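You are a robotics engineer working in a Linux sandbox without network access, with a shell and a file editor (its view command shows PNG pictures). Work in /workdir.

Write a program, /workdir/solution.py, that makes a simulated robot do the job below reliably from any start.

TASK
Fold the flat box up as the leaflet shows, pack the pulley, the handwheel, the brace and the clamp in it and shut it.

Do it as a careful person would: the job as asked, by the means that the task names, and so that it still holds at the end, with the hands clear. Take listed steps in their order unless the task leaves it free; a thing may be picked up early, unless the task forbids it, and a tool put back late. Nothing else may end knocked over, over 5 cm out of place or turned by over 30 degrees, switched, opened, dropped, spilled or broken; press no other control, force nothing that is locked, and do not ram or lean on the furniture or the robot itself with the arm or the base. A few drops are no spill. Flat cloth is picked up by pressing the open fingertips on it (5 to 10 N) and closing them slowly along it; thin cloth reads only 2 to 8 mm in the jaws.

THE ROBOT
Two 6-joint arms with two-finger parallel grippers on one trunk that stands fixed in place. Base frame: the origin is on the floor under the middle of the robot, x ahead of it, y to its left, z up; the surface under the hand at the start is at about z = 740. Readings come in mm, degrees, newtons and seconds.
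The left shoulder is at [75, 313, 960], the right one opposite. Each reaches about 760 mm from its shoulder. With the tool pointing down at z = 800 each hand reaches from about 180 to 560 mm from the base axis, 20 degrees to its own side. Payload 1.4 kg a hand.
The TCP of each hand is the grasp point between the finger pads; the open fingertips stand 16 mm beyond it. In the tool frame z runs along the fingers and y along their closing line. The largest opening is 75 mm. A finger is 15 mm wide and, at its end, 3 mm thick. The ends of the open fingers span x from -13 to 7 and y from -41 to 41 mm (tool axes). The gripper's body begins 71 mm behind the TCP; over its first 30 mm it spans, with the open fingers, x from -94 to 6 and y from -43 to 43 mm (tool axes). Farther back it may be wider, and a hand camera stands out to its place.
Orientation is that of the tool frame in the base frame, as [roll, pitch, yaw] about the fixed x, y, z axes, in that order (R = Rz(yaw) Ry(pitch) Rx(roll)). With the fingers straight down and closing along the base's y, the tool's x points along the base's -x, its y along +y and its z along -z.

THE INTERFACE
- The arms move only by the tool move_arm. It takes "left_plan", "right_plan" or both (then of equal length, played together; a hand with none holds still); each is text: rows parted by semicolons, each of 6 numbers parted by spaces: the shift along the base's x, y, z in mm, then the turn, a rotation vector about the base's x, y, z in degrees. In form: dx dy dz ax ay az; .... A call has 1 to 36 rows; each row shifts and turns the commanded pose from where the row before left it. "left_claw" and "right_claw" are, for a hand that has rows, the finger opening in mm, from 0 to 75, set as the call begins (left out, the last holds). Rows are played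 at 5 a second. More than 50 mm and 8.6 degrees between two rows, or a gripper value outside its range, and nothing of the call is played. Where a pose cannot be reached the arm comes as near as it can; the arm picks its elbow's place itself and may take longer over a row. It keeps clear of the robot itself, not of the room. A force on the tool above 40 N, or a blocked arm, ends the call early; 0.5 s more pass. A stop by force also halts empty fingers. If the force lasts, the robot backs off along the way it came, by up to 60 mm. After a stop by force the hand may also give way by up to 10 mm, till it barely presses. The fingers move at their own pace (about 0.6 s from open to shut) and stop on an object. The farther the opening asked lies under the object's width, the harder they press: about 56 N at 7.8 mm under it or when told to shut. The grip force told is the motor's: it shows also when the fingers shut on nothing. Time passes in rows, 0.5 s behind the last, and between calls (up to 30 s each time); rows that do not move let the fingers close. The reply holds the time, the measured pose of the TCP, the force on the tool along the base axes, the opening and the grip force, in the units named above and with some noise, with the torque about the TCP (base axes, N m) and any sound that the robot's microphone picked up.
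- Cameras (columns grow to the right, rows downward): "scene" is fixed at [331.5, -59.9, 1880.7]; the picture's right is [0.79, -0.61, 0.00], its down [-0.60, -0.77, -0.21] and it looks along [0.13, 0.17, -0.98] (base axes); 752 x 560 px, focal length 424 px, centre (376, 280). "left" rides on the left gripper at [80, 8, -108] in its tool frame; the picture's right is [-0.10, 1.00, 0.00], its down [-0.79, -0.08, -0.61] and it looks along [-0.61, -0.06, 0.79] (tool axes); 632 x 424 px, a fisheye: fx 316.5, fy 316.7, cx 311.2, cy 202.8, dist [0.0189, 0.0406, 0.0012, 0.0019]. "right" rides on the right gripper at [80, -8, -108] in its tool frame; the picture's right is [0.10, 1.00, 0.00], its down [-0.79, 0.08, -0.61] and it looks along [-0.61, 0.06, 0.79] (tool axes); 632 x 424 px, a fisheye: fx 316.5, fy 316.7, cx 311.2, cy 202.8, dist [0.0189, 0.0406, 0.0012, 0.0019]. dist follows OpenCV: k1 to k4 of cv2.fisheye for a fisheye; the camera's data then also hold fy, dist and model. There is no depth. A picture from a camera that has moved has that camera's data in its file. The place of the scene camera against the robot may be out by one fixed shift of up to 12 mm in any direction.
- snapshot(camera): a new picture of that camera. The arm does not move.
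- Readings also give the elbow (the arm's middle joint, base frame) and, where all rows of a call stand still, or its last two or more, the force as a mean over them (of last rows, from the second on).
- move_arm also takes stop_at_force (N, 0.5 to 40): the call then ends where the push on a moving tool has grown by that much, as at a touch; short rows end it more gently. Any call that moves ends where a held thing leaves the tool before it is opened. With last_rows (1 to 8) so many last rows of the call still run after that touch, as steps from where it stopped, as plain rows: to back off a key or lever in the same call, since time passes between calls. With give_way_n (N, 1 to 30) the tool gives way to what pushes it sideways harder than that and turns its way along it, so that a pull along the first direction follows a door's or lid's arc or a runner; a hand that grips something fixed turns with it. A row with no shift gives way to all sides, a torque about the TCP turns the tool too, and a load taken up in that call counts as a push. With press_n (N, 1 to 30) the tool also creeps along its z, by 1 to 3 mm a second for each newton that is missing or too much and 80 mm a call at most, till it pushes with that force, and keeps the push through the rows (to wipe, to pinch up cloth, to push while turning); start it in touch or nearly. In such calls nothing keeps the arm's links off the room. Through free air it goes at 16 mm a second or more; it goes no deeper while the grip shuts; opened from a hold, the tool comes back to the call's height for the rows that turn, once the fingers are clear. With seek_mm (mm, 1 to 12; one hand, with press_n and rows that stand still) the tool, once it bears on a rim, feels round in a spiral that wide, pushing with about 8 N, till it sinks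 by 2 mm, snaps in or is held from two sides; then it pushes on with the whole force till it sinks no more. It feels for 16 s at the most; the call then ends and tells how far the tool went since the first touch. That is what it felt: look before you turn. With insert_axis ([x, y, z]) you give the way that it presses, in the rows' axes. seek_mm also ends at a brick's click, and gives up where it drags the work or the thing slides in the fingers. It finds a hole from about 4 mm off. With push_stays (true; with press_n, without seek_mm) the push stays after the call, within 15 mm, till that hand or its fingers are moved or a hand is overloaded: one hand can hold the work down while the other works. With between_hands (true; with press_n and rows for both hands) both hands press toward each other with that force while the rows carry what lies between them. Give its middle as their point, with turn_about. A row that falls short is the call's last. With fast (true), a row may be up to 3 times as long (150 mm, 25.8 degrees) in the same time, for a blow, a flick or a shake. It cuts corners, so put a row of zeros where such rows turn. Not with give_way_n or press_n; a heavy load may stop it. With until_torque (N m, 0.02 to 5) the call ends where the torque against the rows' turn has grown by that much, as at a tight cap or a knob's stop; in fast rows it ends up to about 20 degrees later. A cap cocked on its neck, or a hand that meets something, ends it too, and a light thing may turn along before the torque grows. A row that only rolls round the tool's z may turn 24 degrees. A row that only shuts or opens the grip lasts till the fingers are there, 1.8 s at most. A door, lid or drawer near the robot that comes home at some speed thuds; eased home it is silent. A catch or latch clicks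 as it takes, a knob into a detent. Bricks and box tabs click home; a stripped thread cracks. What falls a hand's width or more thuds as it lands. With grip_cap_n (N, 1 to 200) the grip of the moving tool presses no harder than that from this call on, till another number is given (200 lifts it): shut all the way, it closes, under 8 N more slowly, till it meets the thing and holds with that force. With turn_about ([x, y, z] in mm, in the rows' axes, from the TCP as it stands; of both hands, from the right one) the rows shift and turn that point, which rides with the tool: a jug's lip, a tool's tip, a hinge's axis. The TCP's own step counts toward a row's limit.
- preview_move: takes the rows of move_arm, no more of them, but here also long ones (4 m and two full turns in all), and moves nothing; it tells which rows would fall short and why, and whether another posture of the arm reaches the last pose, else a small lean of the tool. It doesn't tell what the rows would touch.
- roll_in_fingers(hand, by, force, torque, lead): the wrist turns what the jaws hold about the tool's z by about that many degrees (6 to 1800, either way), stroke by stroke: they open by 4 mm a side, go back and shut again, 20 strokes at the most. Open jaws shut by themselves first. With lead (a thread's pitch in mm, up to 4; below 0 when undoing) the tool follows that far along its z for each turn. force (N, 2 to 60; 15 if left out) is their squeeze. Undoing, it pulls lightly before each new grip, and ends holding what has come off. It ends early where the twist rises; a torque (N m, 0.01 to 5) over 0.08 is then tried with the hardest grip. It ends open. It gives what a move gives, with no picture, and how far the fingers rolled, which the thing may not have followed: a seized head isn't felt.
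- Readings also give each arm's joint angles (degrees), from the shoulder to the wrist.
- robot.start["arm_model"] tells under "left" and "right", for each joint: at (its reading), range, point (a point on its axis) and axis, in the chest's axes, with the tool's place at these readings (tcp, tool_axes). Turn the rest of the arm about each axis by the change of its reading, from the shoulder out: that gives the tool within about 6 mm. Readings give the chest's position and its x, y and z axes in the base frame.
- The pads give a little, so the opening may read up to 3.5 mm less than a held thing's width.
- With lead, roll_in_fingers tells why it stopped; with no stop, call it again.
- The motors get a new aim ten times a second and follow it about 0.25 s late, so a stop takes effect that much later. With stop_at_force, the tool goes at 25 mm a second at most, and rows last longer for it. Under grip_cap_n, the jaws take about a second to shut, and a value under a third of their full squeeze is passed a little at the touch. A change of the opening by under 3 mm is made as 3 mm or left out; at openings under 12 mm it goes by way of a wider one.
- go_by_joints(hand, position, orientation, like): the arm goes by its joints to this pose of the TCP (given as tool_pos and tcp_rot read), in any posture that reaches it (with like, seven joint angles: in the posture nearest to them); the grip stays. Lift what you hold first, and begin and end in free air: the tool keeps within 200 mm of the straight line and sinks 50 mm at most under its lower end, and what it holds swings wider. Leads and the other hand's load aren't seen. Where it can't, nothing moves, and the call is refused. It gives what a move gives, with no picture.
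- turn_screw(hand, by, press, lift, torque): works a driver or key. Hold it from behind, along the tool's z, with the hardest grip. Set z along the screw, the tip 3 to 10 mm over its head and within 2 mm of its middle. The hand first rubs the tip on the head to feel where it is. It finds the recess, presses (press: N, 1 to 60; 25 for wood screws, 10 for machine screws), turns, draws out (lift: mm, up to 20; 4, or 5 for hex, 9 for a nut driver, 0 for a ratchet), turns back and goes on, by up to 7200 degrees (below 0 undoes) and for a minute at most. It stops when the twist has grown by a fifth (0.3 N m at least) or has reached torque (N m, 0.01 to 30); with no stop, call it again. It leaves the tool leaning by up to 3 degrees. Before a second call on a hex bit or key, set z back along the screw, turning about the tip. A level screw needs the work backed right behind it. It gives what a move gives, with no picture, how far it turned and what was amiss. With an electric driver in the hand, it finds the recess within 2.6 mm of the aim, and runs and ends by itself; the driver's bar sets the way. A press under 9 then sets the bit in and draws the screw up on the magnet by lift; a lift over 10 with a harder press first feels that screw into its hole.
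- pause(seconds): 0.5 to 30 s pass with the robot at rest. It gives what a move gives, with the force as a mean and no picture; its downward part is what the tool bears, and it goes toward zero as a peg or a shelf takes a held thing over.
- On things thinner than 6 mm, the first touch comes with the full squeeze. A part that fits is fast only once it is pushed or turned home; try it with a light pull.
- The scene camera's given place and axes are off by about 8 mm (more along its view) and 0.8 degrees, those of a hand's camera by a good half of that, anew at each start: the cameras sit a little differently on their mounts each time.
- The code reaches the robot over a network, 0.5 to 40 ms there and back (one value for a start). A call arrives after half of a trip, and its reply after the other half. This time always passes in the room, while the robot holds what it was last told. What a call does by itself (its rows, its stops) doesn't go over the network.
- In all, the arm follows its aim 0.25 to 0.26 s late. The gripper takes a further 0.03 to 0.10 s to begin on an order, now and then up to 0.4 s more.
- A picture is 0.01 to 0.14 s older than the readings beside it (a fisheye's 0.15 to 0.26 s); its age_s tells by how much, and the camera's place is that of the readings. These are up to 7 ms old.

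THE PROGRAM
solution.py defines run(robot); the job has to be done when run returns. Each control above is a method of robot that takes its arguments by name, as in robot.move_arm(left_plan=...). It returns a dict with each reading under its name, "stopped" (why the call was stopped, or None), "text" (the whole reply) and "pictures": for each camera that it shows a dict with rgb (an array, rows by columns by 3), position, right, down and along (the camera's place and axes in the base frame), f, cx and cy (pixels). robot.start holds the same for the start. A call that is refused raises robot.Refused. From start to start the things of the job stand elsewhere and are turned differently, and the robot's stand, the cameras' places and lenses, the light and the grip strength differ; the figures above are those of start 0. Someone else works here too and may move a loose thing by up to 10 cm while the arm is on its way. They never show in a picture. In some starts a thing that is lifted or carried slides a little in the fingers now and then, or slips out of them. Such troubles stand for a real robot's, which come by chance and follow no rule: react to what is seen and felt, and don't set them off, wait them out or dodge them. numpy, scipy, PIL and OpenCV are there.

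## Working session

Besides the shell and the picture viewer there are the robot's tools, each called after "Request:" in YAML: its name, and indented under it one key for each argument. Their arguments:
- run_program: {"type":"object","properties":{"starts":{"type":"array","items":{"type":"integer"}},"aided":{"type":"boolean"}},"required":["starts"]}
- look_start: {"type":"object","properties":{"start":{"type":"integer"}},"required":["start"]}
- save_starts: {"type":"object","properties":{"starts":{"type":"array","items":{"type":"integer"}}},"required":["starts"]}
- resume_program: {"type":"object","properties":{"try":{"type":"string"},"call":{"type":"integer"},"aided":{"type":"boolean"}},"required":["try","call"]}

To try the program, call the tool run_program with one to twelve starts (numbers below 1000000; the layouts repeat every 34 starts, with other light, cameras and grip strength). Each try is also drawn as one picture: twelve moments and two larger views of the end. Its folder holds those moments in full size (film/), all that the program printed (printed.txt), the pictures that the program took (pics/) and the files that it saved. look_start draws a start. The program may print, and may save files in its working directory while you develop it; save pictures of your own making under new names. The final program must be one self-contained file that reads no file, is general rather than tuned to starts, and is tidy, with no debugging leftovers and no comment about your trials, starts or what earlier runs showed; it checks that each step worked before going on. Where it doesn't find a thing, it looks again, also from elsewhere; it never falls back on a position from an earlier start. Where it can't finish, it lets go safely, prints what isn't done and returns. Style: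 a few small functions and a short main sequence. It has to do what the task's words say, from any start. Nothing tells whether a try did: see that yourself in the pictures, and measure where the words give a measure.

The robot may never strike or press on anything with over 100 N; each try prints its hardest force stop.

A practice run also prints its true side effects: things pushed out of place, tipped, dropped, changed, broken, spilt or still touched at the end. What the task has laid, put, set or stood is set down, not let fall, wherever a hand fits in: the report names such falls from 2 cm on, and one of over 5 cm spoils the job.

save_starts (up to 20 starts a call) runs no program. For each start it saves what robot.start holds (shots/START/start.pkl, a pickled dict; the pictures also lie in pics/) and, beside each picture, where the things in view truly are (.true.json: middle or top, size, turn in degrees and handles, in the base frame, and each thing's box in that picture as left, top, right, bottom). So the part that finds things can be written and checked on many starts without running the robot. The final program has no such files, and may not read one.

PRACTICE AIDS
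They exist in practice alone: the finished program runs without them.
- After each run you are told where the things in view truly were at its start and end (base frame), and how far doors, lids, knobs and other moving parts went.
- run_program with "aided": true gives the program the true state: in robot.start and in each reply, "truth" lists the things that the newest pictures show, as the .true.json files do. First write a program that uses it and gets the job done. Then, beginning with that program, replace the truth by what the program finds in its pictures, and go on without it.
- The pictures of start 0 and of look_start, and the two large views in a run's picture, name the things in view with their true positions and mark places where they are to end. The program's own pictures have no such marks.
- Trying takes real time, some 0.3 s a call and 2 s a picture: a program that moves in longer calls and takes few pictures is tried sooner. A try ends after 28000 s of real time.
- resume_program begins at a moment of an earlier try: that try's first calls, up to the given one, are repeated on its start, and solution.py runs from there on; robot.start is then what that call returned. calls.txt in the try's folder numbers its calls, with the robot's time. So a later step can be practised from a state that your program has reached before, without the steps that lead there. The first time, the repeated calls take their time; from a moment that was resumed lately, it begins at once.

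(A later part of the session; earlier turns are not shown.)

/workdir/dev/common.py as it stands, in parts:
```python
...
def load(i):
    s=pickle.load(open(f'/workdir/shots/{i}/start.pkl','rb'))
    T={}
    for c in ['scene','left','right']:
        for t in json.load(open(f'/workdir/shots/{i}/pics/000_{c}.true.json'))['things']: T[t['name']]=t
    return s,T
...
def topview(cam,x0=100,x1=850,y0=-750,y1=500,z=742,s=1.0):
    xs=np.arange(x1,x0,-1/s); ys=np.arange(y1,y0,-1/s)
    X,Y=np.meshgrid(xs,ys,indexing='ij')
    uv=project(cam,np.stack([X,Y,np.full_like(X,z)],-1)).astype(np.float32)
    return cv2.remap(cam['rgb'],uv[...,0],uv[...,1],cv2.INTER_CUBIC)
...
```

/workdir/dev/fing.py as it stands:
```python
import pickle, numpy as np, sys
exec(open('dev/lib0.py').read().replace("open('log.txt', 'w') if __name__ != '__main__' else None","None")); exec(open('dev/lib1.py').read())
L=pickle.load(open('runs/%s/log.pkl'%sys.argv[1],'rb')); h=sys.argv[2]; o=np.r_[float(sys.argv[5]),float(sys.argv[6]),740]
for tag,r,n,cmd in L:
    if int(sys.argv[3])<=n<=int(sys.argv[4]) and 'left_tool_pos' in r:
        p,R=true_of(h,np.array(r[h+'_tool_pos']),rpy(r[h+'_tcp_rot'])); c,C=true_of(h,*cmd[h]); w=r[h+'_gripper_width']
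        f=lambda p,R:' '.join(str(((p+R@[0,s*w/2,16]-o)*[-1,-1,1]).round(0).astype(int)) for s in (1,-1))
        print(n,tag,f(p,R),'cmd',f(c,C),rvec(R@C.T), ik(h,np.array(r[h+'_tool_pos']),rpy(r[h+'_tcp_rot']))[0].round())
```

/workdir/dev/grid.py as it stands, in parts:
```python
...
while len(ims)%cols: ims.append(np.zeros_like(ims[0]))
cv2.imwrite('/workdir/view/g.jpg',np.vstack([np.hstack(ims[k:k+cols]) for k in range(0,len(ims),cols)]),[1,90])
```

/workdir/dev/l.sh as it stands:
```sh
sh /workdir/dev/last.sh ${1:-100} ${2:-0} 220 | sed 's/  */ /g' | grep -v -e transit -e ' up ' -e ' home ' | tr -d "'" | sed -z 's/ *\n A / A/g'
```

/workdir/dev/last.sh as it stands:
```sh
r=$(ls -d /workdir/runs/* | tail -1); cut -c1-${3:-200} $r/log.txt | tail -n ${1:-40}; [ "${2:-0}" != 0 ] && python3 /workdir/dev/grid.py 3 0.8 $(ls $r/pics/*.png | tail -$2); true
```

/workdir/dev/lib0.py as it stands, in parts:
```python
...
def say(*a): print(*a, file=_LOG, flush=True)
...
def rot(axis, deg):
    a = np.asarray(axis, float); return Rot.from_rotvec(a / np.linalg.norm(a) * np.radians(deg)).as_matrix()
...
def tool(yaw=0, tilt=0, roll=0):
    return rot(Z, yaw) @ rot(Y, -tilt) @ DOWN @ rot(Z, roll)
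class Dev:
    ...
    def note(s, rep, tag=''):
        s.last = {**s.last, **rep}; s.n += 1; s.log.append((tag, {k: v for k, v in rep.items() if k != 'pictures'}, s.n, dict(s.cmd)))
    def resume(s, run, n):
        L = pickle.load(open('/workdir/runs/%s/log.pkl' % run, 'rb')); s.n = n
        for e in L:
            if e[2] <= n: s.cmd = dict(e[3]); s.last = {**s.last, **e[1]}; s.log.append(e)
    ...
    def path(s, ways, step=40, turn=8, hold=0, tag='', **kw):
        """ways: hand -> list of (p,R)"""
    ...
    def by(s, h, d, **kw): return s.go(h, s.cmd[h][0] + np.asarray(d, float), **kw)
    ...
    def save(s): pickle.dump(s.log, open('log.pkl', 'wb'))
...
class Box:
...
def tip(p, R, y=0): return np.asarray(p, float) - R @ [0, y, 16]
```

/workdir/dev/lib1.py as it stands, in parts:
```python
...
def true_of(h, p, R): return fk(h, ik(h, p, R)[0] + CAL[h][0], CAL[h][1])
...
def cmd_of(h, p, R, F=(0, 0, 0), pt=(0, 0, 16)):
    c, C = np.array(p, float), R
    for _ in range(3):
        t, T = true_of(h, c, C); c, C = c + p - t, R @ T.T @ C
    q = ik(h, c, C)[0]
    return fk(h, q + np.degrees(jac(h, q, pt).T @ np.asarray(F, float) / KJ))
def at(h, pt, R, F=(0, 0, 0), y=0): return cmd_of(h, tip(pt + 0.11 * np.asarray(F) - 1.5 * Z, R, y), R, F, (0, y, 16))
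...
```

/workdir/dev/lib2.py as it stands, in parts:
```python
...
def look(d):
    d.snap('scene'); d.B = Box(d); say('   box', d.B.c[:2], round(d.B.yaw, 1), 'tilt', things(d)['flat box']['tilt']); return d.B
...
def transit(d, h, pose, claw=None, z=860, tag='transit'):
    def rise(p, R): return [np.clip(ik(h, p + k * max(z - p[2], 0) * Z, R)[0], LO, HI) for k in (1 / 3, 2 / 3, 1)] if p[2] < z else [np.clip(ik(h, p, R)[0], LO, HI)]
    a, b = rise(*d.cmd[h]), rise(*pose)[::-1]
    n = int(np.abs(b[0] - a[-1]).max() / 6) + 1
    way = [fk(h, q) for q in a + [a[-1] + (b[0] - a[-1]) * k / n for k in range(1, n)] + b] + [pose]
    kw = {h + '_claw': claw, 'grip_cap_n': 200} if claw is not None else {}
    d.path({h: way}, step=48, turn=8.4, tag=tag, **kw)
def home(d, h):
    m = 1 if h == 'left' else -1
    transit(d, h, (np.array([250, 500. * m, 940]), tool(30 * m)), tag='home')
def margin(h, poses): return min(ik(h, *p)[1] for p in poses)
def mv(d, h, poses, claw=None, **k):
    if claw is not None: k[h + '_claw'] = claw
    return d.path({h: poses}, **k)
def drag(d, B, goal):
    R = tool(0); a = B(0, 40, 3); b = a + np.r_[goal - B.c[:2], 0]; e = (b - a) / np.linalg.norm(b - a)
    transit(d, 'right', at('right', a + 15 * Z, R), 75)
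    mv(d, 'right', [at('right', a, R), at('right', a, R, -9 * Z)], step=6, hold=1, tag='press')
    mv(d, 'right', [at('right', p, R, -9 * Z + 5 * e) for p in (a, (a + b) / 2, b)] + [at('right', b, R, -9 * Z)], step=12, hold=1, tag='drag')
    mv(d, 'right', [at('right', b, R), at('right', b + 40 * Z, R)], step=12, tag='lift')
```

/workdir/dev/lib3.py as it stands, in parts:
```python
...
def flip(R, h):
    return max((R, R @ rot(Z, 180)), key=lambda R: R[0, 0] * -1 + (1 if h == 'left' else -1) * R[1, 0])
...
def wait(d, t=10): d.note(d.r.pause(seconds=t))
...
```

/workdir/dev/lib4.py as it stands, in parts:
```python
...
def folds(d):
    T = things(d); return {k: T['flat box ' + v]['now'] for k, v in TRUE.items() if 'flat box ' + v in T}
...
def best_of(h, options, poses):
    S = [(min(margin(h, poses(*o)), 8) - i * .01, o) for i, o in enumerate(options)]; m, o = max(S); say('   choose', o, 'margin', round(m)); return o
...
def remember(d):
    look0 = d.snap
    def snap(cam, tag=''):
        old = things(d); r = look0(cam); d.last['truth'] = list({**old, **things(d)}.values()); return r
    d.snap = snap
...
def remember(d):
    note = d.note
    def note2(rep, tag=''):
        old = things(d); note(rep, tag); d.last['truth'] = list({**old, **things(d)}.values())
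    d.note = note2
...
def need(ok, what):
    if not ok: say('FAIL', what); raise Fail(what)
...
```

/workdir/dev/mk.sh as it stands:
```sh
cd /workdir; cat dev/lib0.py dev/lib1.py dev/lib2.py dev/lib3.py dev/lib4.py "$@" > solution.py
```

```bash
cd /workdir; sh dev/l.sh 200 | sed 's/front: [0-9.]*, top: [0-9.]*, inner: [0-9.]*, //; s/sideR.*//' | cut -c1-150
```

```text
 box [418. -90.] 178.0 tilt 0
434 pin l tip [-3 -8 0] F [ -2 1 -24] w 0.0 g 40 
 choose (180, 20) margin 8
436 behind r tip [-11 246 114] F [-1 1 0] w 74.5 g 0 
437 slide r tip [-9 84 71] F [-1 -2 -2] w 74.5 g 0 {lid: 25.7, right back ear: 90.0, back wall: 90.5, left back ear: 90.0}
 box [419.6 -91.2] 177.5 tilt 0
439 fold r tip [-8 74 57] F [ 2 -1 -2] w 74.5 g 1 {lid: 45.7}
{back: 90.5, lid: 45.7, flap: 56.7, 
441 leave l tip [ -1 -136 88] F [-2 0 1] w 0.0 g 39 {lid flap: 47.9, lid: 46.8}
441 leave r tip [-8 75 55] F [ 0 0 -3] w 74.5 g 1 
 box [419.4 -89. ] 178.3 tilt 0
{back: 90.5, lid: 46.8, flap: 47.9, 
443 fold r tip [-7 70 46] F [ 1 -1 -2] w 74.5 g 1 {lid: 62.5}
 box [419.6 -88. ] 178.3 tilt 0
{back: 90.5, lid: 62.5, flap: 47.9, 
446 take l tip [ 0 -84 94] F [ 4 0 -1] w 32.0 g 0 {lid flap: 55.4, lid: 66.9}
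448 die l tip [ 0 -72 90] F [-5 5 -1] w 32.0 g 0 {lid flap: 70.9, lid: 69.6, back wall: 88.6, right front ear: 89.7}
448 die r tip [-10 71 46] F [-2 -3 -1] w 74.5 g 0 
449 die l tip [ 0 -63 86] F [ 0 5 -2] w 31.7 g 0 {lid flap: 96.3, lid: 74.0, back wall: 85.1}
449 die r tip [-9 70 48] F [-1 -4 -2] w 74.5 g 1 
450 die l tip [ 0 -58 84] F [-1 9 -4] w 31.7 g 0 {lid flap: 118.3}
450 die r tip [-9 70 47] F [ 2 -7 -3] w 74.5 g 1 
 box [ 420.4 -100.2] 178.4 tilt 0
{back: 85.2, lid: 74.8, flap: 118.3, 
452 tuck l tip [ 2 -67 46] F [ 0 3 -2] w 31.7 g 0 {lid flap: 101.1, lid: 87.8, back wall: 86.9}
452 tuck r tip [-11 69 38] F [ 1 -4 -3] w 74.5 g 1 
{back: 86.9, lid: 87.8, flap: 101.1, 
454 press r tip [-10 71 32] F [ 2 -4 -5] w 74.5 g 1 {lid flap: 89.9, lid: 89.4, back wall: 88.1}
455 out l tip [ 0 -97 100] F [-1 0 2] w 32.0 g 0 {lid flap: 86.3, lid: 93.6}
455 out r tip [-9 73 27] F [-1 -1 -9] w 74.9 g 2 
 box [ 420.2 -117. ] 180.0 tilt 0
{back: 88.2, lid: 93.6, flap: 86.3, 
457 home! l tip [ -1 -65 42] F [ -3 3 -10] w 0.0 g 45 
 box [ 420.2 -117. ] 180.0 tilt 0
{back: 87.9, lid: 94.6, flap: 85.2, 
460 off r tip [ -9 111 95] F [2 0 1] w 74.5 g 0 {lid flap: 85.1, lid: 94.7}
461 off l tip [ -1 -91 108] F [ 6 -3 0] w 0.0 g 45 
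 box [ 420.2 -117. ] 180.0 tilt 0
{back: 87.7, lid: 94.7, flap: 85.0, 
{back: 87.7, lid: 94.7, flap: 85.0, 
```

```bash
cd /workdir; python3 - <<'EOF'
import sys; sys.path.insert(0,'dev')
from common import *
for i in range(34):
    s,T=load(i); b=T.get('flat box'); t=T.get('order tray')
    P=np.array([T[n]['centre'][:2] for n in ('pulley','handwheel','brace','clamp') if n in T])
    a=np.radians(t['yaw']); R=np.array([[np.cos(a),-np.sin(a)],[np.sin(a),np.cos(a)]]); C=np.array(t['centre'][:2])+np.array([[85,85],[85,-85],[-85,-85],[-85,85]])@R.T
    k=C[np.argmin(C[:,1])]
    print(i,'box',np.round(b['centre'][:2]).astype(int),'lid',round((b['yaw']+90+180)%360-180),'tray',np.round(t['centre'][:2]).astype(int),round(t['yaw']),'corner',k.round().astype(int),[ (n[:12],np.round(v['centre'][:2]).astype(int).tolist()) for n,v in T.items() if not n.startswith('flat') and n not in('pulley','handwheel','brace','clamp','order tray') and v['centre'][1]<0][:2])
EOF
```

```text
Traceback (most recent call last):
  File "<stdin>", line 6, in <module>
TypeError: 'NoneType' object is not subscriptable
```

```bash
cd /workdir; python3 - <<'EOF'
import sys; sys.path.insert(0,'dev')
from common import *
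ims=[]
for i in range(34):
    s,T=load(i); im=topview(s['pictures']['scene'],50,850,-750,450,742,0.25)[:,:,::-1].copy()
    cv2.putText(im,str(i),(3,14),0,0.5,(0,255,255),2)
    for x in (200,400,600): cv2.line(im,(0,int((850-x)/4)),(6,int((850-x)/4)),(0,0,255),1)
    cv2.circle(im,(int(450/4),int(450/4)),2,(0,0,255),-1)
    ims.append(im)
while len(ims)%6: ims.append(np.zeros_like(ims[0]))
cv2.imwrite('view/g.jpg',np.vstack([np.hstack(ims[k:k+6]) for k in range(0,len(ims),6)]),[1,90])
EOF
```

```text
(no output)
```

View /workdir/view/g.jpg

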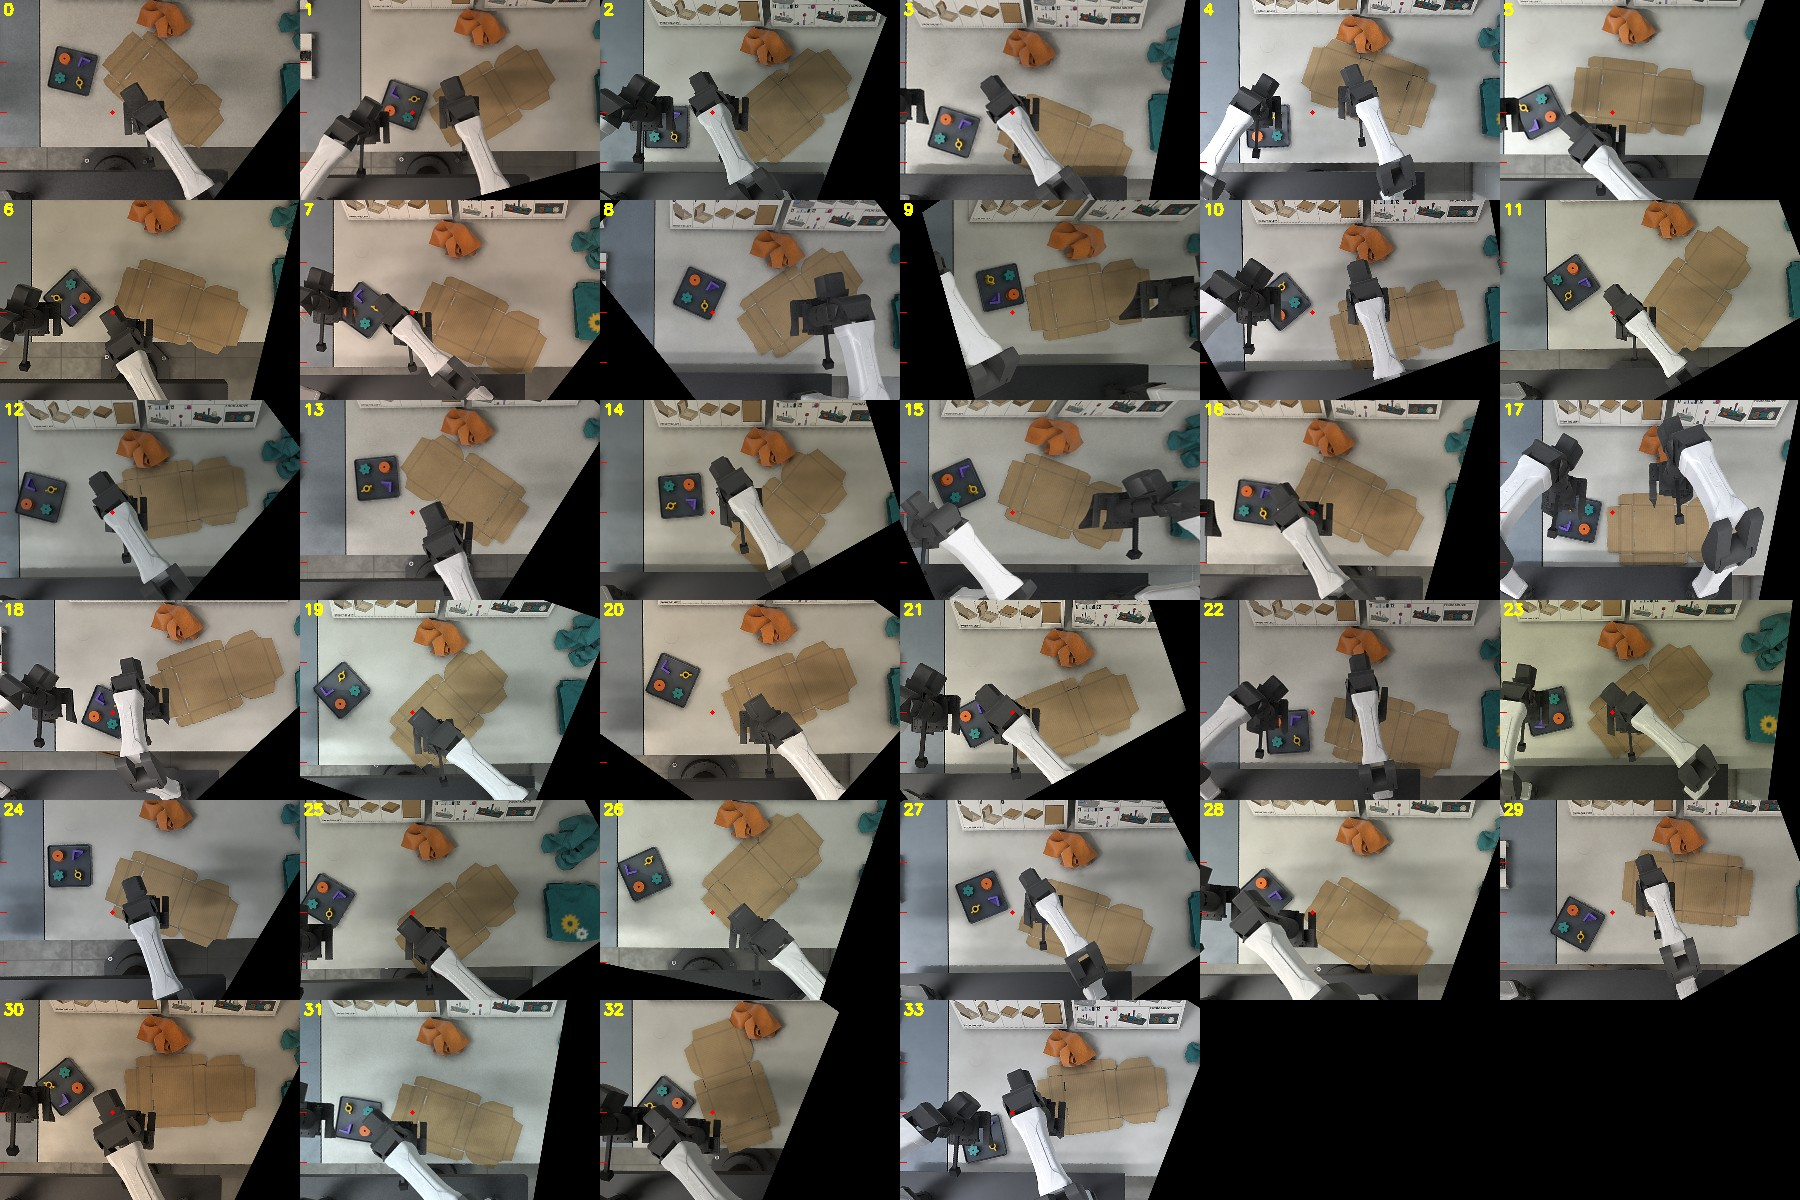

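```bash
cd /workdir; cat >> dev/lib4.py <<'EOF'
def pin1(d, h, x, y, lean=45, F=24):
    B = Box(d); R = rot(B.R[:, 0], lean) @ flip(tool(B.yaw), h); P = lambda z, f=0: at(h, B(x, y, z), R, -f * Z)
    transit(d, h, P(75), 0); mv(d, h, [P(10), P(3)] + [P(3, F * k / 3) for k in (1, 2, 3)], step=10, tag='pin')
    return lambda: mv(d, h, [P(3), P(80)], step=15, tag=' up ')
def crease(d, hx, hy, ang, L, name, lean, h='right', lam=15, H0=7, hold=0):
    B = Box(d); u = rot(Z, ang) @ B.R[:, 0]; H = B(hx, hy, 1.5); v = np.cross(Z, u)
    def P(k, lean, lam, th, f=0, out=0, dz=0, fz=0):
        R0 = rot(B.R[:, 0], -lean) @ tool(B.yaw + ang + k); s = np.sign(R0[:, 1] @ u); t = np.radians(th)
        phi = np.interp(th, [0, 45, 90, 120], [-lam, -lam, -5, 0]); R = rot(v, -phi) @ R0
        r = L - np.interp(th, [0, 20, 60, 90, 180], [0, 0, 4, 11, 13]); e = np.cos(t) * u + np.sin(t) * Z
        p = H + r * e + 1.5 * (np.sin(t) * u - np.cos(t) * Z) + out * u + dz * Z
        if th < 90: p = H + L * e + 1.5 * u + (np.interp(th, [0, 30, 90], [1.5, 4, 11])) * R[:, 2] + out * u + dz * Z
        return at(h, p, R, -f * u + fz * Z, y=s * 25)
    o = best_of(h, [(k, lean, m) for m in (lam, 10, 5, 0) for k in (90, -90)], lambda *o: [P(*o, 0, 0, 10, 30), P(*o, 0), P(*o, 120, 5)])
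    transit(d, h, P(*o, 0, 0, 10, 25), 50); mv(d, h, [P(*o, 0, 0, 10, 3), P(*o, 0, 0, 10, 0, -4)], step=8, tag='down')
    mv(d, h, [P(*o, 0, 3, 0, 0, -3), P(*o, 0, H0 + 2, 0, 0, -2)], step=8, hold=1, tag='load')
    for ths in ((5, 10), (20, 30), (45, 60), (75, 90, 105)): mv(d, h, [P(*o, t, H0, fz=2 * (t < 50)) for t in ths], step=4, turn=4, tag='push'); d.snap('scene'); say('   ', folds(d).get(name), Box(d).c[:2], round(Box(d).yaw, 1))
    need(folds(d)[name] > 50, name)
    mv(d, h, [P(*o, t, f, fz=fz) for t, f, fz in ((120, H0 - 1, -2), (135, H0 - 2, -4), (150, 3, -6), (165, 1, -8), (172, 0, -12))], step=4, turn=4, tag='over'); d.snap('scene'); say('   ', folds(d).get(name))
    if hold: wait(d, hold)
    mv(d, h, [P(*o, 150), P(*o, 120), P(*o, 90), P(*o, 70), P(*o, 70, 0, 0, 45)], step=12, tag='off'); d.snap('scene'); say('   ', folds(d).get(name))
EOF
cat > dev/e37.py <<'EOF'
def run(robot):
    d = Dev(robot); d.resume('024_start5', 8); d.B = B = Box(d); remember(d); B = look(d)
    drag(d, B, np.array([435, -127])); home(d, 'right'); B = look(d)
    for pin, args in (((-60, -50), (96.5, 55, 0, 48.2, 'sideR', 20)), ((0, 55), (93.5, 225, 0, 38.3, 'wingR', 0))):
        up = pin1(d, 'left', *pin); look(d)
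        try: crease(d, *args)
        except Fail: d.by('right', 60 * Z)
        up(); home(d, 'right'); look(d); say(folds(d))
    d.save()
EOF
sh dev/mk.sh dev/e37.py
```

```text
(no output)
```

Request:
resume_program:
  try: "024_start5"
  call: 8
  aided: true

```text
start 5: the program ran to its end; ended at 97 s after 43 calls; force stops 1, the hardest at 46 N; side effects: none; picture: runs/075_start5/film.png
truly, at the start (base frame, mm): flat box middle [483.0, -30.0, 741.0], turned 174.0 degrees; pulley middle [395.0, 237.0, 753.0], turned 27.0 degrees; flat box inside top [483.0, -31.0, 743.0], turned 174.0 degrees; handwheel middle [465.0, 272.0, 753.0], turned 37.0 degrees; brace middle [360.0, 306.0, 753.0], turned 19.0 degrees; clamp middle [429.0, 342.0, 753.0], turned 52.0 degrees; order tray middle [412.0, 289.0, 745.0], turned 27.0 degrees; flat box right side middle [363.0, -16.0, 741.0], turned to 0.0 degrees (shut 90.0, open 0.0); flat box right back ear middle [351.0, -123.0, 741.0], turned to 0.0 degrees (shut 90.0, open 0.0); flat box right front ear middle [375.0, 93.0, 741.0], turned to -0.0 degrees (shut 90.0, open 0.0); flat box right lid wing middle [349.0, -230.0, 741.0], turned to 0.0 degrees (shut 90.0, open 0.0); flat box inner wall middle [501.0, 132.0, 741.0], turned to 0.0 degrees (shut 90.0, open 0.0); flat box back wall middle [471.0, -137.0, 741.0], turned to -0.0 degrees (shut 90.0, open 0.0); flat box wall top middle [498.0, 105.0, 741.0], turned to -0.0 degrees (shut 90.0, open 0.0); flat box front wall middle [495.0, 78.0, 741.0], turned to -0.0 degrees (shut 90.0, open 0.0); flat box lid middle [459.0, -240.0, 741.0], turned to 0.0 degrees (shut 90.0, open 0.0)
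truly, at the end (base frame, mm): flat box middle [425.0, -127.0, 741.0], turned 174.0 degrees; pulley middle [395.0, 237.0, 753.0], turned 27.0 degrees; flat box inside top [425.0, -129.0, 743.0], turned 174.0 degrees; handwheel middle [465.0, 272.0, 753.0], turned 37.0 degrees; brace middle [360.0, 306.0, 753.0], turned 19.0 degrees; clamp middle [429.0, 342.0, 753.0], turned 52.0 degrees; flat box back wall middle [414.0, -235.0, 742.0], turned to 0.4 degrees (shut 90.0, open 0.0); flat box right side middle [305.0, -115.0, 742.0], turned to 0.3 degrees (shut 90.0, open 0.0); flat box left side middle [545.0, -140.0, 742.0], turned to 0.3 degrees (shut 90.0, open 0.0); flat box right back ear middle [294.0, -222.0, 742.0], turned to 0.4 degrees (shut 90.0, open 0.0); flat box left back ear middle [534.0, -247.0, 742.0], turned to 0.2 degrees (shut 90.0, open 0.0); flat box front wall middle [437.0, -20.0, 742.0], turned to 0.1 degrees (shut 90.0, open 0.0); flat box lid middle [403.0, -338.0, 742.0], turned to -0.4 degrees (shut 90.0, open 0.0); flat box wall top middle [440.0, 7.0, 742.0], turned to 0.0 degrees (shut 90.0, open 0.0); flat box right front ear middle [317.0, -5.0, 742.0], turned to -0.0 degrees (shut 90.0, open 0.0); flat box left front ear middle [557.0, -31.0, 742.0], turned to 0.2 degrees (shut 90.0, open 0.0)
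truly, parts that move: flat box right side turns from 90 (shut) to 0 (open) degrees: 0 at the start, 0 to 0.3 on the way, 0.3 at the end; flat box right back ear turns from 90 (shut) to 0 (open) degrees: 0 at the start, 0 to 0.4 on the way, 0.4 at the end; flat box right front ear turns from 90 (shut) to 0 (open) degrees: -0 at the start, -0 to -0 on the way, -0 at the end; flat box right lid wing turns from 90 (shut) to 0 (open) degrees: 0 at the start, -0.4 to 0.1 on the way, -0.4 at the end; flat box inner wall turns from 90 (shut) to 0 (open) degrees: 0 at the start, 0 to 0 on the way, 0 at the end; flat box back wall turns from 90 (shut) to 0 (open) degrees: -0 at the start, -0 to 0.4 on the way, 0.4 at the end; flat box wall top turns from 90 (shut) to 0 (open) degrees: -0 at the start, -0 to -0 on the way, 0 at the end; flat box front wall turns from 90 (shut) to 0 (open) degrees: -0 at the start, -0 to 0.1 on the way, 0.1 at the end
```

```bash
cd /workdir; sh dev/l.sh 200 | sed 's/front: [0-9.]*, top: [0-9.]*, inner: [0-9.]*, //' | cut -c1-190
```

```text
 box [ 396. -127.] 174.0 tilt 0
11 press r tip [ 0 40 0] F [ 2 1 -9] w 74.9 g 0 
12 drag r tip [-38 36 0] F [ 1 3 -10] w 74.9 g 0 
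13 lift r tip [-39 36 40] F [1 0 1] w 74.9 g 0 
 box [ 425. -127.2] 174.0 tilt 0
17 pin l tip [-57 -52 -5] F [ -1 1 -24] w 0.0 g 44 
 box [ 425. -127.4] 173.8 tilt 0
 choose (90, 20, 15) margin 8
20 down r tip [135 57 5] F [ -4 -11 -23] w 49.7 g 0 
21 load STOP r tip [135 56 5] F [ 1 -5 -8] w 50.0 g 0 stopped in row 3 (right hand): the force on the tool passed its limit at 46 N (t 
22 push r tip [88 50 26] F [-1 1 2] w 50.0 g 0 
 0.3 [ 425. -127.4] 173.8
24 push r tip [83 50 40] F [0 1 3] w 50.0 g 0 
 0.3 [ 425. -127.4] 173.8
26 push r tip [66 51 50] F [-3 0 -1] w 50.0 g 0 
 0.3 [ 425. -127.4] 173.8
28 push r tip [32 54 43] F [-2 0 -1] w 50.0 g 0 
 0.3 [ 425. -127.4] 173.8
FAIL sideR
30 r tip [ 34 55 102] F [-1 0 3] w 50.0 g 0 
 box [ 425. -127.4] 173.8 tilt 0
{back: 0.0, lid: -0.0, flap: 0.0, sideR: 0.3, sideL: 0.3, wingR: 0.1, wingL: 0.1, fearR: -0.0, fearL: 0.1, bearR: 0.4, bearL: 0.2}
35 pin l tip [ 5 50 -6] F [ -3 4 -24] w 0.0 g 44 
 box [ 425. -127.4] 173.8 tilt 0
 choose (90, 0, 15) margin 8
38 down r tip [121 227 3] F [ -2 0 -10] w 50.0 g 0 
39 load r tip [117 227 3] F [-15 -5 -22] w 50.8 g 4 
40 push r tip [ 75 231 22] F [ 0 -1 3] w 50.0 g 0 
 -0.4 [ 425. -127.4] 173.8
42 push r tip [ 68 231 34] F [ 0 -2 2] w 50.0 g 0 
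 -0.4 [ 425. -127.4] 173.8
44 push r tip [ 53 231 41] F [-4 0 0] w 50.0 g 0 
 -0.4 [ 425. -127.4] 173.8
46 push r tip [ 27 230 34] F [-3 1 -1] w 50.0 g 0 
 -0.4 [ 425. -127.4] 173.8
FAIL wingR
48 r tip [ 28 229 90] F [0 0 1] w 50.0 g 0 
 box [ 425. -127.4] 173.8 tilt 0
{back: 0.4, lid: -0.4, flap: 0.0, sideR: 0.3, sideL: 0.3, wingR: -0.4, wingL: 0.0, fearR: -0.0, fearL: 0.2, bearR: 0.4, bearL: 0.2}
```

```bash
cd /workdir; cat >> dev/lib4.py <<'EOF'
def crease(d, hx, hy, ang, L, name, lean, h='right', lam=12, H0=7, hold=0, F=18):
    B = Box(d); u = rot(Z, ang) @ B.R[:, 0]; H = B(hx, hy, 0); v = np.cross(Z, u); yaw = B.yaw + ang
    def pose(x, z, phi, y, fx=0, fz=0, yf=None):
        R = rot(v, -phi) @ R0; F = fx * u + fz * Z
        return cmd_of(h, tip(H + x * u + (z - .5) * Z + .11 * F, R, s * y), R, F, (0, s * (y if yf is None else yf), 16))
    opts = []
    for m in (lam, 8, 4, 0):
        for k in (90, -90):
            R0 = rot(B.R[:, 0], -lean) @ tool(yaw + k); s = np.sign(R0[:, 1] @ u); a = L - 71
            g = margin(h, [pose(a, 15, -5, -37.5), pose(a, 3, 22, -30, -2, -F), pose(L, 20, -m, 30, -5), pose(-30, 10, 0, 30)])
            opts.append((min(g, 5) + m / 100, g, m, R0, s))
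    _, g, lam, R0, s = max(opts, key=lambda o: o[0]); say(name, 'margin', round(g), 'lam', lam)
    W = lambda: d.last[h + '_gripper_width']; G = lambda: d.last[h + '_grip_force']
    def finger(y):
        p, R = true_of(h, *d.pose(h)); q = p + R @ [0, s * y * W() / 2, 16] - H; return np.array([q @ u, q[2]])
    def go(poses, claw=None, **k):
        Dev.show = lambda *a: None; mv(d, h, poses, claw, **k); Dev.show = show
        if d.last['stopped']: say(d.n, d.last['stopped'][:70])
    def st(): d.snap('scene'); return '%s w%.0f g%.0f fz%.0f th%.0f |' % (finger(1).round(), W(), G(), d.last[h + '_contact_force'][2], folds(d).get(name, -9))
    def pinned(phi, w, fx=-7): return pose(a, z, phi, -w / 2, fx, -F)
    def level(): return z - np.clip((F + 3 - d.last[h + '_contact_force'][2]) / 3, -2, 2)
    gap, phi, z = 3.5, -4, 3
    transit(d, h, pose(L + gap, 20, phi, 37.5), 75)
    for attempt in range(5):
        x = L + gap; a = x - 75
        go([pose(x, 15, phi, 37.5), pose(x, 4, phi, 37.5), pose(x, 0, phi, 37.5, 0, -2)] + [pose(a, 3, phi, -37.5, 0, -f, -22) for f in (9, 16)], step=6); b0 = finger(1)[0]
        go([pose(a, 3, phi, -(75 - j) / 2, -1, -16, -26) for j in np.linspace(0, 7, 9)], 55, grip_cap_n=10); say('  pinch', st())
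        if G() > 4: break
        if b0 - finger(1)[0] < 8: phi += 1.2; gap -= 1
        else: phi -= 1; gap += 2
        go([pose(a, 3, -2, -30, 0, -6), pose(a, 3, -2, -30), pose(a, 20, -2, -37.5)], 75, grip_cap_n=200, step=8)
    a = finger(-1)[0] + 1; out = []
    def step(p, dw, claw, cap, fx, n=4):
        nonlocal phi, z
        w = W(); go([pinned(phi + (p - phi) * j, w - dw * j, fx) for j in np.linspace(0, 1, n + 1)[1:]], np.clip(w - claw, 0, 75), grip_cap_n=cap); phi = p; z = level(); out.append(st())
    for k, p in enumerate((4, 10, 14)):
        step(p, 1, (5, 8)[k % 2], 15, -7)
        if G() < 2 or d.last['stopped']: break
    say('  lift', *out); out = []; w = W(); x0, z0 = finger(1)
    go([pose(x0, z0, 14, w / 2, -H0 - 1, -6, -w / 2), pose(x0, z0, 8, w / 2, -H0, 0), pose(x0 - 1, z0 + 2, -lam, w / 2, -H0, 2)], w, step=4, turn=4); out.append(st()); w = W()
    def P(th, f=0, fz=0, up=0):
        t = np.radians(th); phi = np.interp(th, [0, 45, 90, 120], [-lam, -lam, -min(lam, 5), 0]); r = L - np.interp(th, [25, 45, 90, 180], [0, 4, 11, 13])
        if th < 90: x, z = L * np.cos(t) + 1.5, 1.5 + L * np.sin(t) - np.interp(th, [25, 45, 90], [3, 8, 11]); x -= np.tan(np.radians(-phi)) * 8
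        else: x, z = r * np.cos(t) + 1.5 * np.sin(t), 1.5 + r * np.sin(t) - 1.5 * np.cos(t)
        return pose(x, z + up, phi, w / 2, -f, fz)
    for ths in ((35, 45), (60, 75), (90, 105)): go([P(t, H0, 2 * (t < 50)) for t in ths], step=4, turn=4); out.append(st())
    say('  push', *out, Box(d).c[:2], Box(d).yaw); out = []
    need(folds(d)[name] > 50, name)
    for seg in (((120, H0 - 1, -2), (135, H0 - 2, -4)), ((150, 3, -6), (165, 1, -8), (172, 0, -12))): go([P(*a) for a in seg], step=4, turn=4); out.append(st())
    if hold: wait(d, hold)
    go([P(150), P(120), P(90), P(70), P(70, up=45)], step=12); out.append(st()); say('  over', *out, Box(d).c[:2], Box(d).yaw)
EOF
cat > dev/e37.py <<'EOF'
def run(robot):
    d = Dev(robot); d.resume('075_start5', 15); d.B = B = Box(d); remember(d); B = look(d)
    for pin, args in (((-60, -50), (96.5, 55, 0, 48.2, 'sideR', 10)), ((0, 45), (93.5, 225, 0, 38.3, 'wingR', 0))):
        up = pin1(d, 'left', *pin); look(d)
        try: crease(d, *args)
        except Fail: d.by('right', 60 * Z)
        up(); home(d, 'right'); look(d)
    d.save()
EOF
sh dev/mk.sh dev/e37.py
```

```text
(no output)
```

Request:
resume_program:
  try: "075_start5"
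  call: 15
  aided: true

```text
start 5: the program ran to its end; ended at 114 s after 51 calls; force stops 1, the hardest at 43 N; side effects: none; picture: runs/076_start5/film.png
truly, at the start (base frame, mm): flat box middle [483.0, -30.0, 741.0], turned 174.0 degrees; pulley middle [395.0, 237.0, 753.0], turned 27.0 degrees; flat box inside top [483.0, -31.0, 743.0], turned 174.0 degrees; handwheel middle [465.0, 272.0, 753.0], turned 37.0 degrees; brace middle [360.0, 306.0, 753.0], turned 19.0 degrees; clamp middle [429.0, 342.0, 753.0], turned 52.0 degrees; order tray middle [412.0, 289.0, 745.0], turned 27.0 degrees; flat box right side middle [363.0, -16.0, 741.0], turned to 0.0 degrees (shut 90.0, open 0.0); flat box right back ear middle [351.0, -123.0, 741.0], turned to 0.0 degrees (shut 90.0, open 0.0); flat box right front ear middle [375.0, 93.0, 741.0], turned to -0.0 degrees (shut 90.0, open 0.0); flat box right lid wing middle [349.0, -230.0, 741.0], turned to 0.0 degrees (shut 90.0, open 0.0); flat box inner wall middle [501.0, 132.0, 741.0], turned to 0.0 degrees (shut 90.0, open 0.0); flat box back wall middle [471.0, -137.0, 741.0], turned to -0.0 degrees (shut 90.0, open 0.0); flat box wall top middle [498.0, 105.0, 741.0], turned to -0.0 degrees (shut 90.0, open 0.0); flat box front wall middle [495.0, 78.0, 741.0], turned to -0.0 degrees (shut 90.0, open 0.0); flat box lid middle [459.0, -240.0, 741.0], turned to 0.0 degrees (shut 90.0, open 0.0)
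truly, at the end (base frame, mm): flat box middle [428.0, -121.0, 741.0], turned -179.0 degrees; pulley middle [395.0, 237.0, 753.0], turned 27.0 degrees; flat box inside top [428.0, -123.0, 743.0], turned -179.0 degrees; handwheel middle [465.0, 272.0, 753.0], turned 37.0 degrees; brace middle [360.0, 306.0, 753.0], turned 19.0 degrees; clamp middle [429.0, 342.0, 753.0], turned 52.0 degrees; flat box back wall middle [430.0, -229.0, 742.0], turned to 0.0 degrees (shut 90.0, open 0.0); flat box right back ear middle [309.0, -230.0, 742.0], turned to 0.4 degrees (shut 90.0, open 0.0); flat box right side middle [307.0, -123.0, 742.0], turned to 0.4 degrees (shut 90.0, open 0.0); flat box left back ear middle [550.0, -227.0, 742.0], turned to 0.3 degrees (shut 90.0, open 0.0); flat box lid middle [431.0, -332.0, 742.0], turned to -0.0 degrees (shut 90.0, open 0.0); flat box left side middle [549.0, -119.0, 742.0], turned to 0.3 degrees (shut 90.0, open 0.0); flat box front wall middle [427.0, -13.0, 742.0], turned to 0.1 degrees (shut 90.0, open 0.0); flat box right lid wing middle [321.0, -337.0, 744.0], turned to 6.9 degrees (shut 90.0, open 0.0); flat box left lid wing middle [541.0, -334.0, 742.0], turned to 0.1 degrees (shut 90.0, open 0.0); flat box wall top middle [426.0, 15.0, 742.0], turned to 0.0 degrees (shut 90.0, open 0.0)
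truly, parts that move: flat box right side turns from 90 (shut) to 0 (open) degrees: 0 at the start, 0 to 0.4 on the way, 0.4 at the end; flat box right back ear turns from 90 (shut) to 0 (open) degrees: 0 at the start, 0 to 0.4 on the way, 0.4 at the end; flat box right front ear turns from 90 (shut) to 0 (open) degrees: -0 at the start, -0 to -0 on the way, -0 at the end; flat box right lid wing turns from 90 (shut) to 0 (open) degrees: 0 at the start, 0 to 23.3 on the way, 6.9 at the end; flat box inner wall turns from 90 (shut) to 0 (open) degrees: 0 at the start, 0 to 0 on the way, 0 at the end; flat box back wall turns from 90 (shut) to 0 (open) degrees: -0 at the start, -0.1 to 0.1 on the way, 0 at the end; flat box wall top turns from 90 (shut) to 0 (open) degrees: -0 at the start, -0 to -0 on the way, 0 at the end; flat box front wall turns from 90 (shut) to 0 (open) degrees: -0 at the start, -0 to 0.1 on the way, 0.1 at the end
```

```bash
cd /workdir; cat runs/$(ls runs | tail -1)/log.txt | grep -v -e transit -e ' up ' -e ' home ' | sed 's/  */ /g' | cut -c1-260
```

```text
 box [ 425. -127.] 174.0 tilt 0
18 pin l tip [-56 -53 -5] F [ -2 1 -25] w 0.0 g 44 
 box [ 425.2 -127.4] 173.7 tilt 0
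sideR margin 7 lam 12
 pinch [51. -4.] w62 g6 fz25 th0 |
 lift [42. 1.] w56 g0 fz24 th0 |
26 stopped in row 7 (right hand): the force on the tool passed its limit 
 push [48. 13.] w57 g0 fz13 th0 | [-4. 31.] w57 g0 fz-4 th0 | [-25. 39.] w57 g0 fz-1 th0 | [-46. 36.] w57 g0 fz1 th0 | [ 422.8 -125.8] 173.48312672929512
FAIL sideR
34 r tip [24 53 99] F [0 0 2] w 57.2 g 0 
 box [ 422.8 -125.8] 173.5 tilt 0
39 pin l tip [ 7 45 3] F [ 1 -1 -4] w 0.0 g 45 
 box [ 422.8 -125.8] 173.5 tilt 0
wingR margin 25 lam 12
 pinch [43. -6.] w56 g0 fz35 th0 |
 pinch [39. -6.] w61 g9 fz30 th0 |
 lift [36. 0.] w60 g15 fz32 th8 | [34. 7.] w60 g11 fz25 th17 | [32. 11.] w59 g16 fz22 th23 |
 push [-8. 14.] w60 g0 fz0 th7 | [-13. 22.] w60 g0 fz0 th7 | [-29. 27.] w60 g0 fz0 th7 | [-45. 24.] w60 g0 fz1 th7 | [ 428.2 -121. ] -179.36819946996638
FAIL wingR
63 r tip [ 19 231 89] F [0 0 3] w 59.8 g 0 {'right lid wing': 6.9}
 box [ 428.2 -121. ] -179.4 tilt 0
```

```bash
cd /workdir; cat runs/076_start5/log.txt | grep -e '^3[5-9]' -e '^40' | sed 's/  */ /g' | cut -c1-260; python3 dev/fing.py 076_start5 left 35 41 423 -126; python3 dev/fing.py 076_start5 right 20 30 425 -127;  python3 dev/fing.py 076_start5 right 41 58 423 -126
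```

```text
35 up l tip [-61 -19 126] F [-6 2 0] w 0.0 g 44 
36 home r tip [129 397 175] F [-2 1 1] w 57.2 g 0 
38 transit l tip [ -1 78 124] F [-9 5 0] w 0.0 g 44 
39 pin l tip [ 7 45 3] F [ 1 -1 -4] w 0.0 g 45 
35  up  [-65 -10 126] [-65 -10 126] cmd [-67 -42  78] [-67 -42  78] [-12.1   3.4  -0.9] [28. 77. 24. 51. 36. 34.]
36 home [-66 -10 127] [-66 -10 127] cmd [-67 -42  78] [-67 -42  78] [-12.2   3.2  -1. ] [28. 77. 24. 52. 36. 34.]
38 transit [  8  77 124] [  8  77 124] cmd [ 5 45 73] [ 5 45 73] [-12.3   3.7  -1.2] [40. 66. 49. 27. 42. 49.]
39 pin [12 44  3] [12 44  3] cmd [ 10   3 -57] [ 10   3 -57] [-15.1   3.5  -1.2] [39. 73. 55. 23. 50. 44.]
41 transit [12 44  3] [12 44  3] cmd [ 10   3 -57] [ 10   3 -57] [-15.1   3.5  -1.2] [39. 73. 55. 23. 50. 44.]
20 transit [79 47 25] [153  39  20] cmd [79 47 25] [153  39  20] [-0.1  0.1 -0.2] [ 14.  16. 143.  17.  81. 109.]
21  [86 52 -2] [160  43  -5] cmd [ 96  63 -12] [170  55 -13] [ 3.8 -1.6 -0.2] [ 14.  21. 144.  12.  82. 109.]
22  [91 50 -3] [152  42  -4] cmd [ 95  63 -11] [156  56 -13] [ 4.4 -0.4  0.2] [ 13.  22. 143.  13.  81. 108.]
24  [88 51 -1] [144  44   1] cmd [70 62 -5] [126  53  -6] [3.6 4.  1.4] [ 12.  24. 137.  22.  80. 108.]
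26  [94 47  0] [149  40  13] cmd [54 44 32] [107  36  13] [ 3.1 32.1  1.9] [ 10.  30. 128.  35.  75. 105.]
28  [44 47 51] [97 39 31] cmd [47 45 56] [100  37  37] [-0.9 -1.  -0.6] [ 15.  11. 148.   1.  87. 111.]
30  [22 52 55] [77 43 39] cmd [26 50 58] [81 42 44] [-1.  -1.5 -0.8] [ 13.  15. 138.  11.  86. 109.]
41 transit [ 83 218  22] [157 210  15] cmd [ 86 216  25] [160 208  20] [-1.  -1.4  0.2] [-19.  14. 142.  21.  89.  76.]
42  [ 89 217  -2] [163 208  -7] cmd [ 98 223  -7] [172 215  -9] [ 2.  -2.5  0.2] [-19.  20. 143.  16.  89.  75.]
43  [106 215  -5] [161 209  -6] cmd [100 223  -6] [155 217  -8] [2.2 0.4 0.6] [-19.  20. 143.  18.  90.  75.]
45  [ 82 218  15] [157 210  11] cmd [ 86 216  19] [160 208  17] [-1.  -1.2 -0. ] [-18.  17. 140.  22.  90.  76.]
46  [ 88 218  -4] [162 210  -7] cmd [ 96 224  -6] [170 215  -7] [ 1.7 -2.1  0.2] [-19.  21. 142.  18.  90.  76.]
47  [ 98 218  -5] [158 211  -6] cmd [ 95 224  -6] [155 217  -7] [ 2.2 -0.2  0.6] [-19.  21. 141.  19.  90.  75.]
49  [ 95 219  -2] [155 212   0] cmd [ 67 233   0] [126 224  -3] [3.1 5.  1.9] [-18.  23. 136.  27.  91.  76.]
51  [ 94 219  -2] [153 213   7] cmd [ 58 234  -1] [117 225   0] [3.5 6.7 2. ] [-17.  27. 129.  36.  92.  77.]
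53  [ 94 219  -1] [151 213  11] cmd [ 53 235  -2] [111 226   2] [3.6 7.7 2.2] [-17.  30. 124.  41.  93.  78.]
55  [ 56 228  35] [111 221  14] cmd [ 58 224  41] [114 217  21] [-1.  -0.9 -0.3] [-20.  11. 150.   1.  86.  76.]
57  [ 51 228  43] [106 221  22] cmd [ 53 224  48] [109 217  28] [-1.2 -1.2 -0. ] [-20.  10. 148.   4.  86.  76.]
```

```bash
cd /workdir; for r in 042 051 053 057 058 062 063 065 074; do echo $r $(ls runs/${r}_start5/pics | grep -v json | grep -v scene | tr '\n' ' '); done; cat dev/armfit2.py | head -60; cat runs/074_start5/pics/$(ls runs/074_start5/pics | grep left.json | head -1); ls runs/074_start5/pics | head -30 | tr '\n' ' '
```

```text
042
051
053 331_right.png
057 344_right.png 345_left.png
058 349_left.png
062
063 460_right.png 472_right.png
065 506_right.png
074 522_left.png
from armfit import *
M={}
for h in HANDS:
    o=[]
    for i in range(34):
        s,T=load(i); cam=s['pictures'][h]; p,R=np.array(s[h+'_tool_pos']),rpy(s[h+'_tcp_rot'])
        o.append(np.r_[R.T@(cam['position']-p),(np.array([cam['right'],cam['down'],cam['along']])@R).ravel(),cam['f'],cam['cx'],cam['cy']])
    o=np.array(o); print(h,o.mean(0).round(4).tolist(),o.std(0).round(3).tolist()); M[h]=(o.mean(0)[:3],Rot.from_matrix(o.mean(0)[3:12].reshape(3,3)).as_matrix())
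def chain2(h,q,e):
    m=1 if h=='left' else -1
    R=Rot.from_rotvec(np.radians([e[3],e[4],0])).as_matrix()@rot(Z,-m*q[0]); p=np.array([60,300.*m,919])+e[:3]+R@[20,0,41]
    R=R@rot(Y,q[1]); p=p+R@[0,0,264+e[5]]
    R=R@rot(Y,q[2]-90); p=p+R@[245+e[6],0,60]
    R=R@rot(Y,q[3]-90); p=p+R@[0,0,-74-e[7]]
    R=R@rot(X,m*(q[4]-90))@rot(Z,m*q[5])@DOWN
    return p+R@[44,0,166.3],R
H,S,V=pickle.load(open('dev/V2.pkl','rb'))
for run,c,yaw in (('007_start5',(483,-30),173.7),('007_start6',(456,-202),162)):
    for h in HANDS:
        d=[]
        for f,p1,A1 in V:
            if run in f and h in f:
                cam=loadpic(f); A=Rot.from_matrix(np.array([cam['right'],cam['down'],cam['along']])).as_matrix()
                R=A.T@M[h][1]; p=cam['position']-R@M[h][0]; q=ik(h,p,R)[0]; d.append((q,grav(h,q),*M[h],p1,A1))
        def f(x,mode):
            out=[]; Rb=rot(Z,yaw+x[2]); cb=np.array([c[0]+x[0],c[1]+x[1],740])
            for q,g,cp,Am,p1,A1 in d:
                dq=x[3:9]+x[15:21]*g*(mode&1)
                p,R=chain2(h,q+dq,x[21:29]*(mode>1)); pc=p+R@(cp+x[9:12]); Ac=Am@Rot.from_rotvec(np.radians(x[12:15])).as_matrix()@R.T
                out.append(np.r_[cb+Rb@p1-pc,rvec((A1@Rb.T).T@Ac)*3])
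            return np.r_[np.concatenate(out),x[:2]*2,x[2]*3,x[3:9]*.3,x[9:12]*.2,x[12:15]*1.5,x[15:21]*1,x[21:29]*[.1,.1,.1,1,1,.2,.2,.2]]
        print(run,h)
        for mode in (0,1,2,3):
            r=least_squares(f,np.zeros(29),args=(mode,),loss='soft_l1'); x=r.x; e=r.fun[:6*len(d)].reshape(-1,6)/[1,1,1,3,3,3]
            print(' ',mode,'mad',np.median(np.abs(e),0).round(2).tolist(),'box',x[:3],'off',x[3:9],'cam',x[9:15],'comp',x[15:21].round(2).tolist(),'geo',x[21:29])
{"position": [347.4, 83.3, 931.1], "right": [0.1397, 0.7927, -0.5934], "down": [0.8113, 0.2519, 0.5276], "along": [0.5677, -0.555, -0.608], "f": 316.5, "cx": 311.2, "cy": 202.8, "fy": 316.7, "dist": [0.0189, 0.0406, 0.0012, 0.0019], "model": "fisheye", "age_s": 0.183}506_scene.json 506_scene.png 507_scene.json 507_scene.png 513_scene.json 513_scene.png 515_scene.json 515_scene.png 517_scene.json 517_scene.png 519_scene.json 519_scene.png 522_left.json 522_left.png 526_scene.json 526_scene.png 528_scene.json 528_scene.png 531_scene.json 531_scene.png 534_scene.json 534_scene.png 539_scene.json 539_scene.png 541_scene.json 541_scene.png 
```

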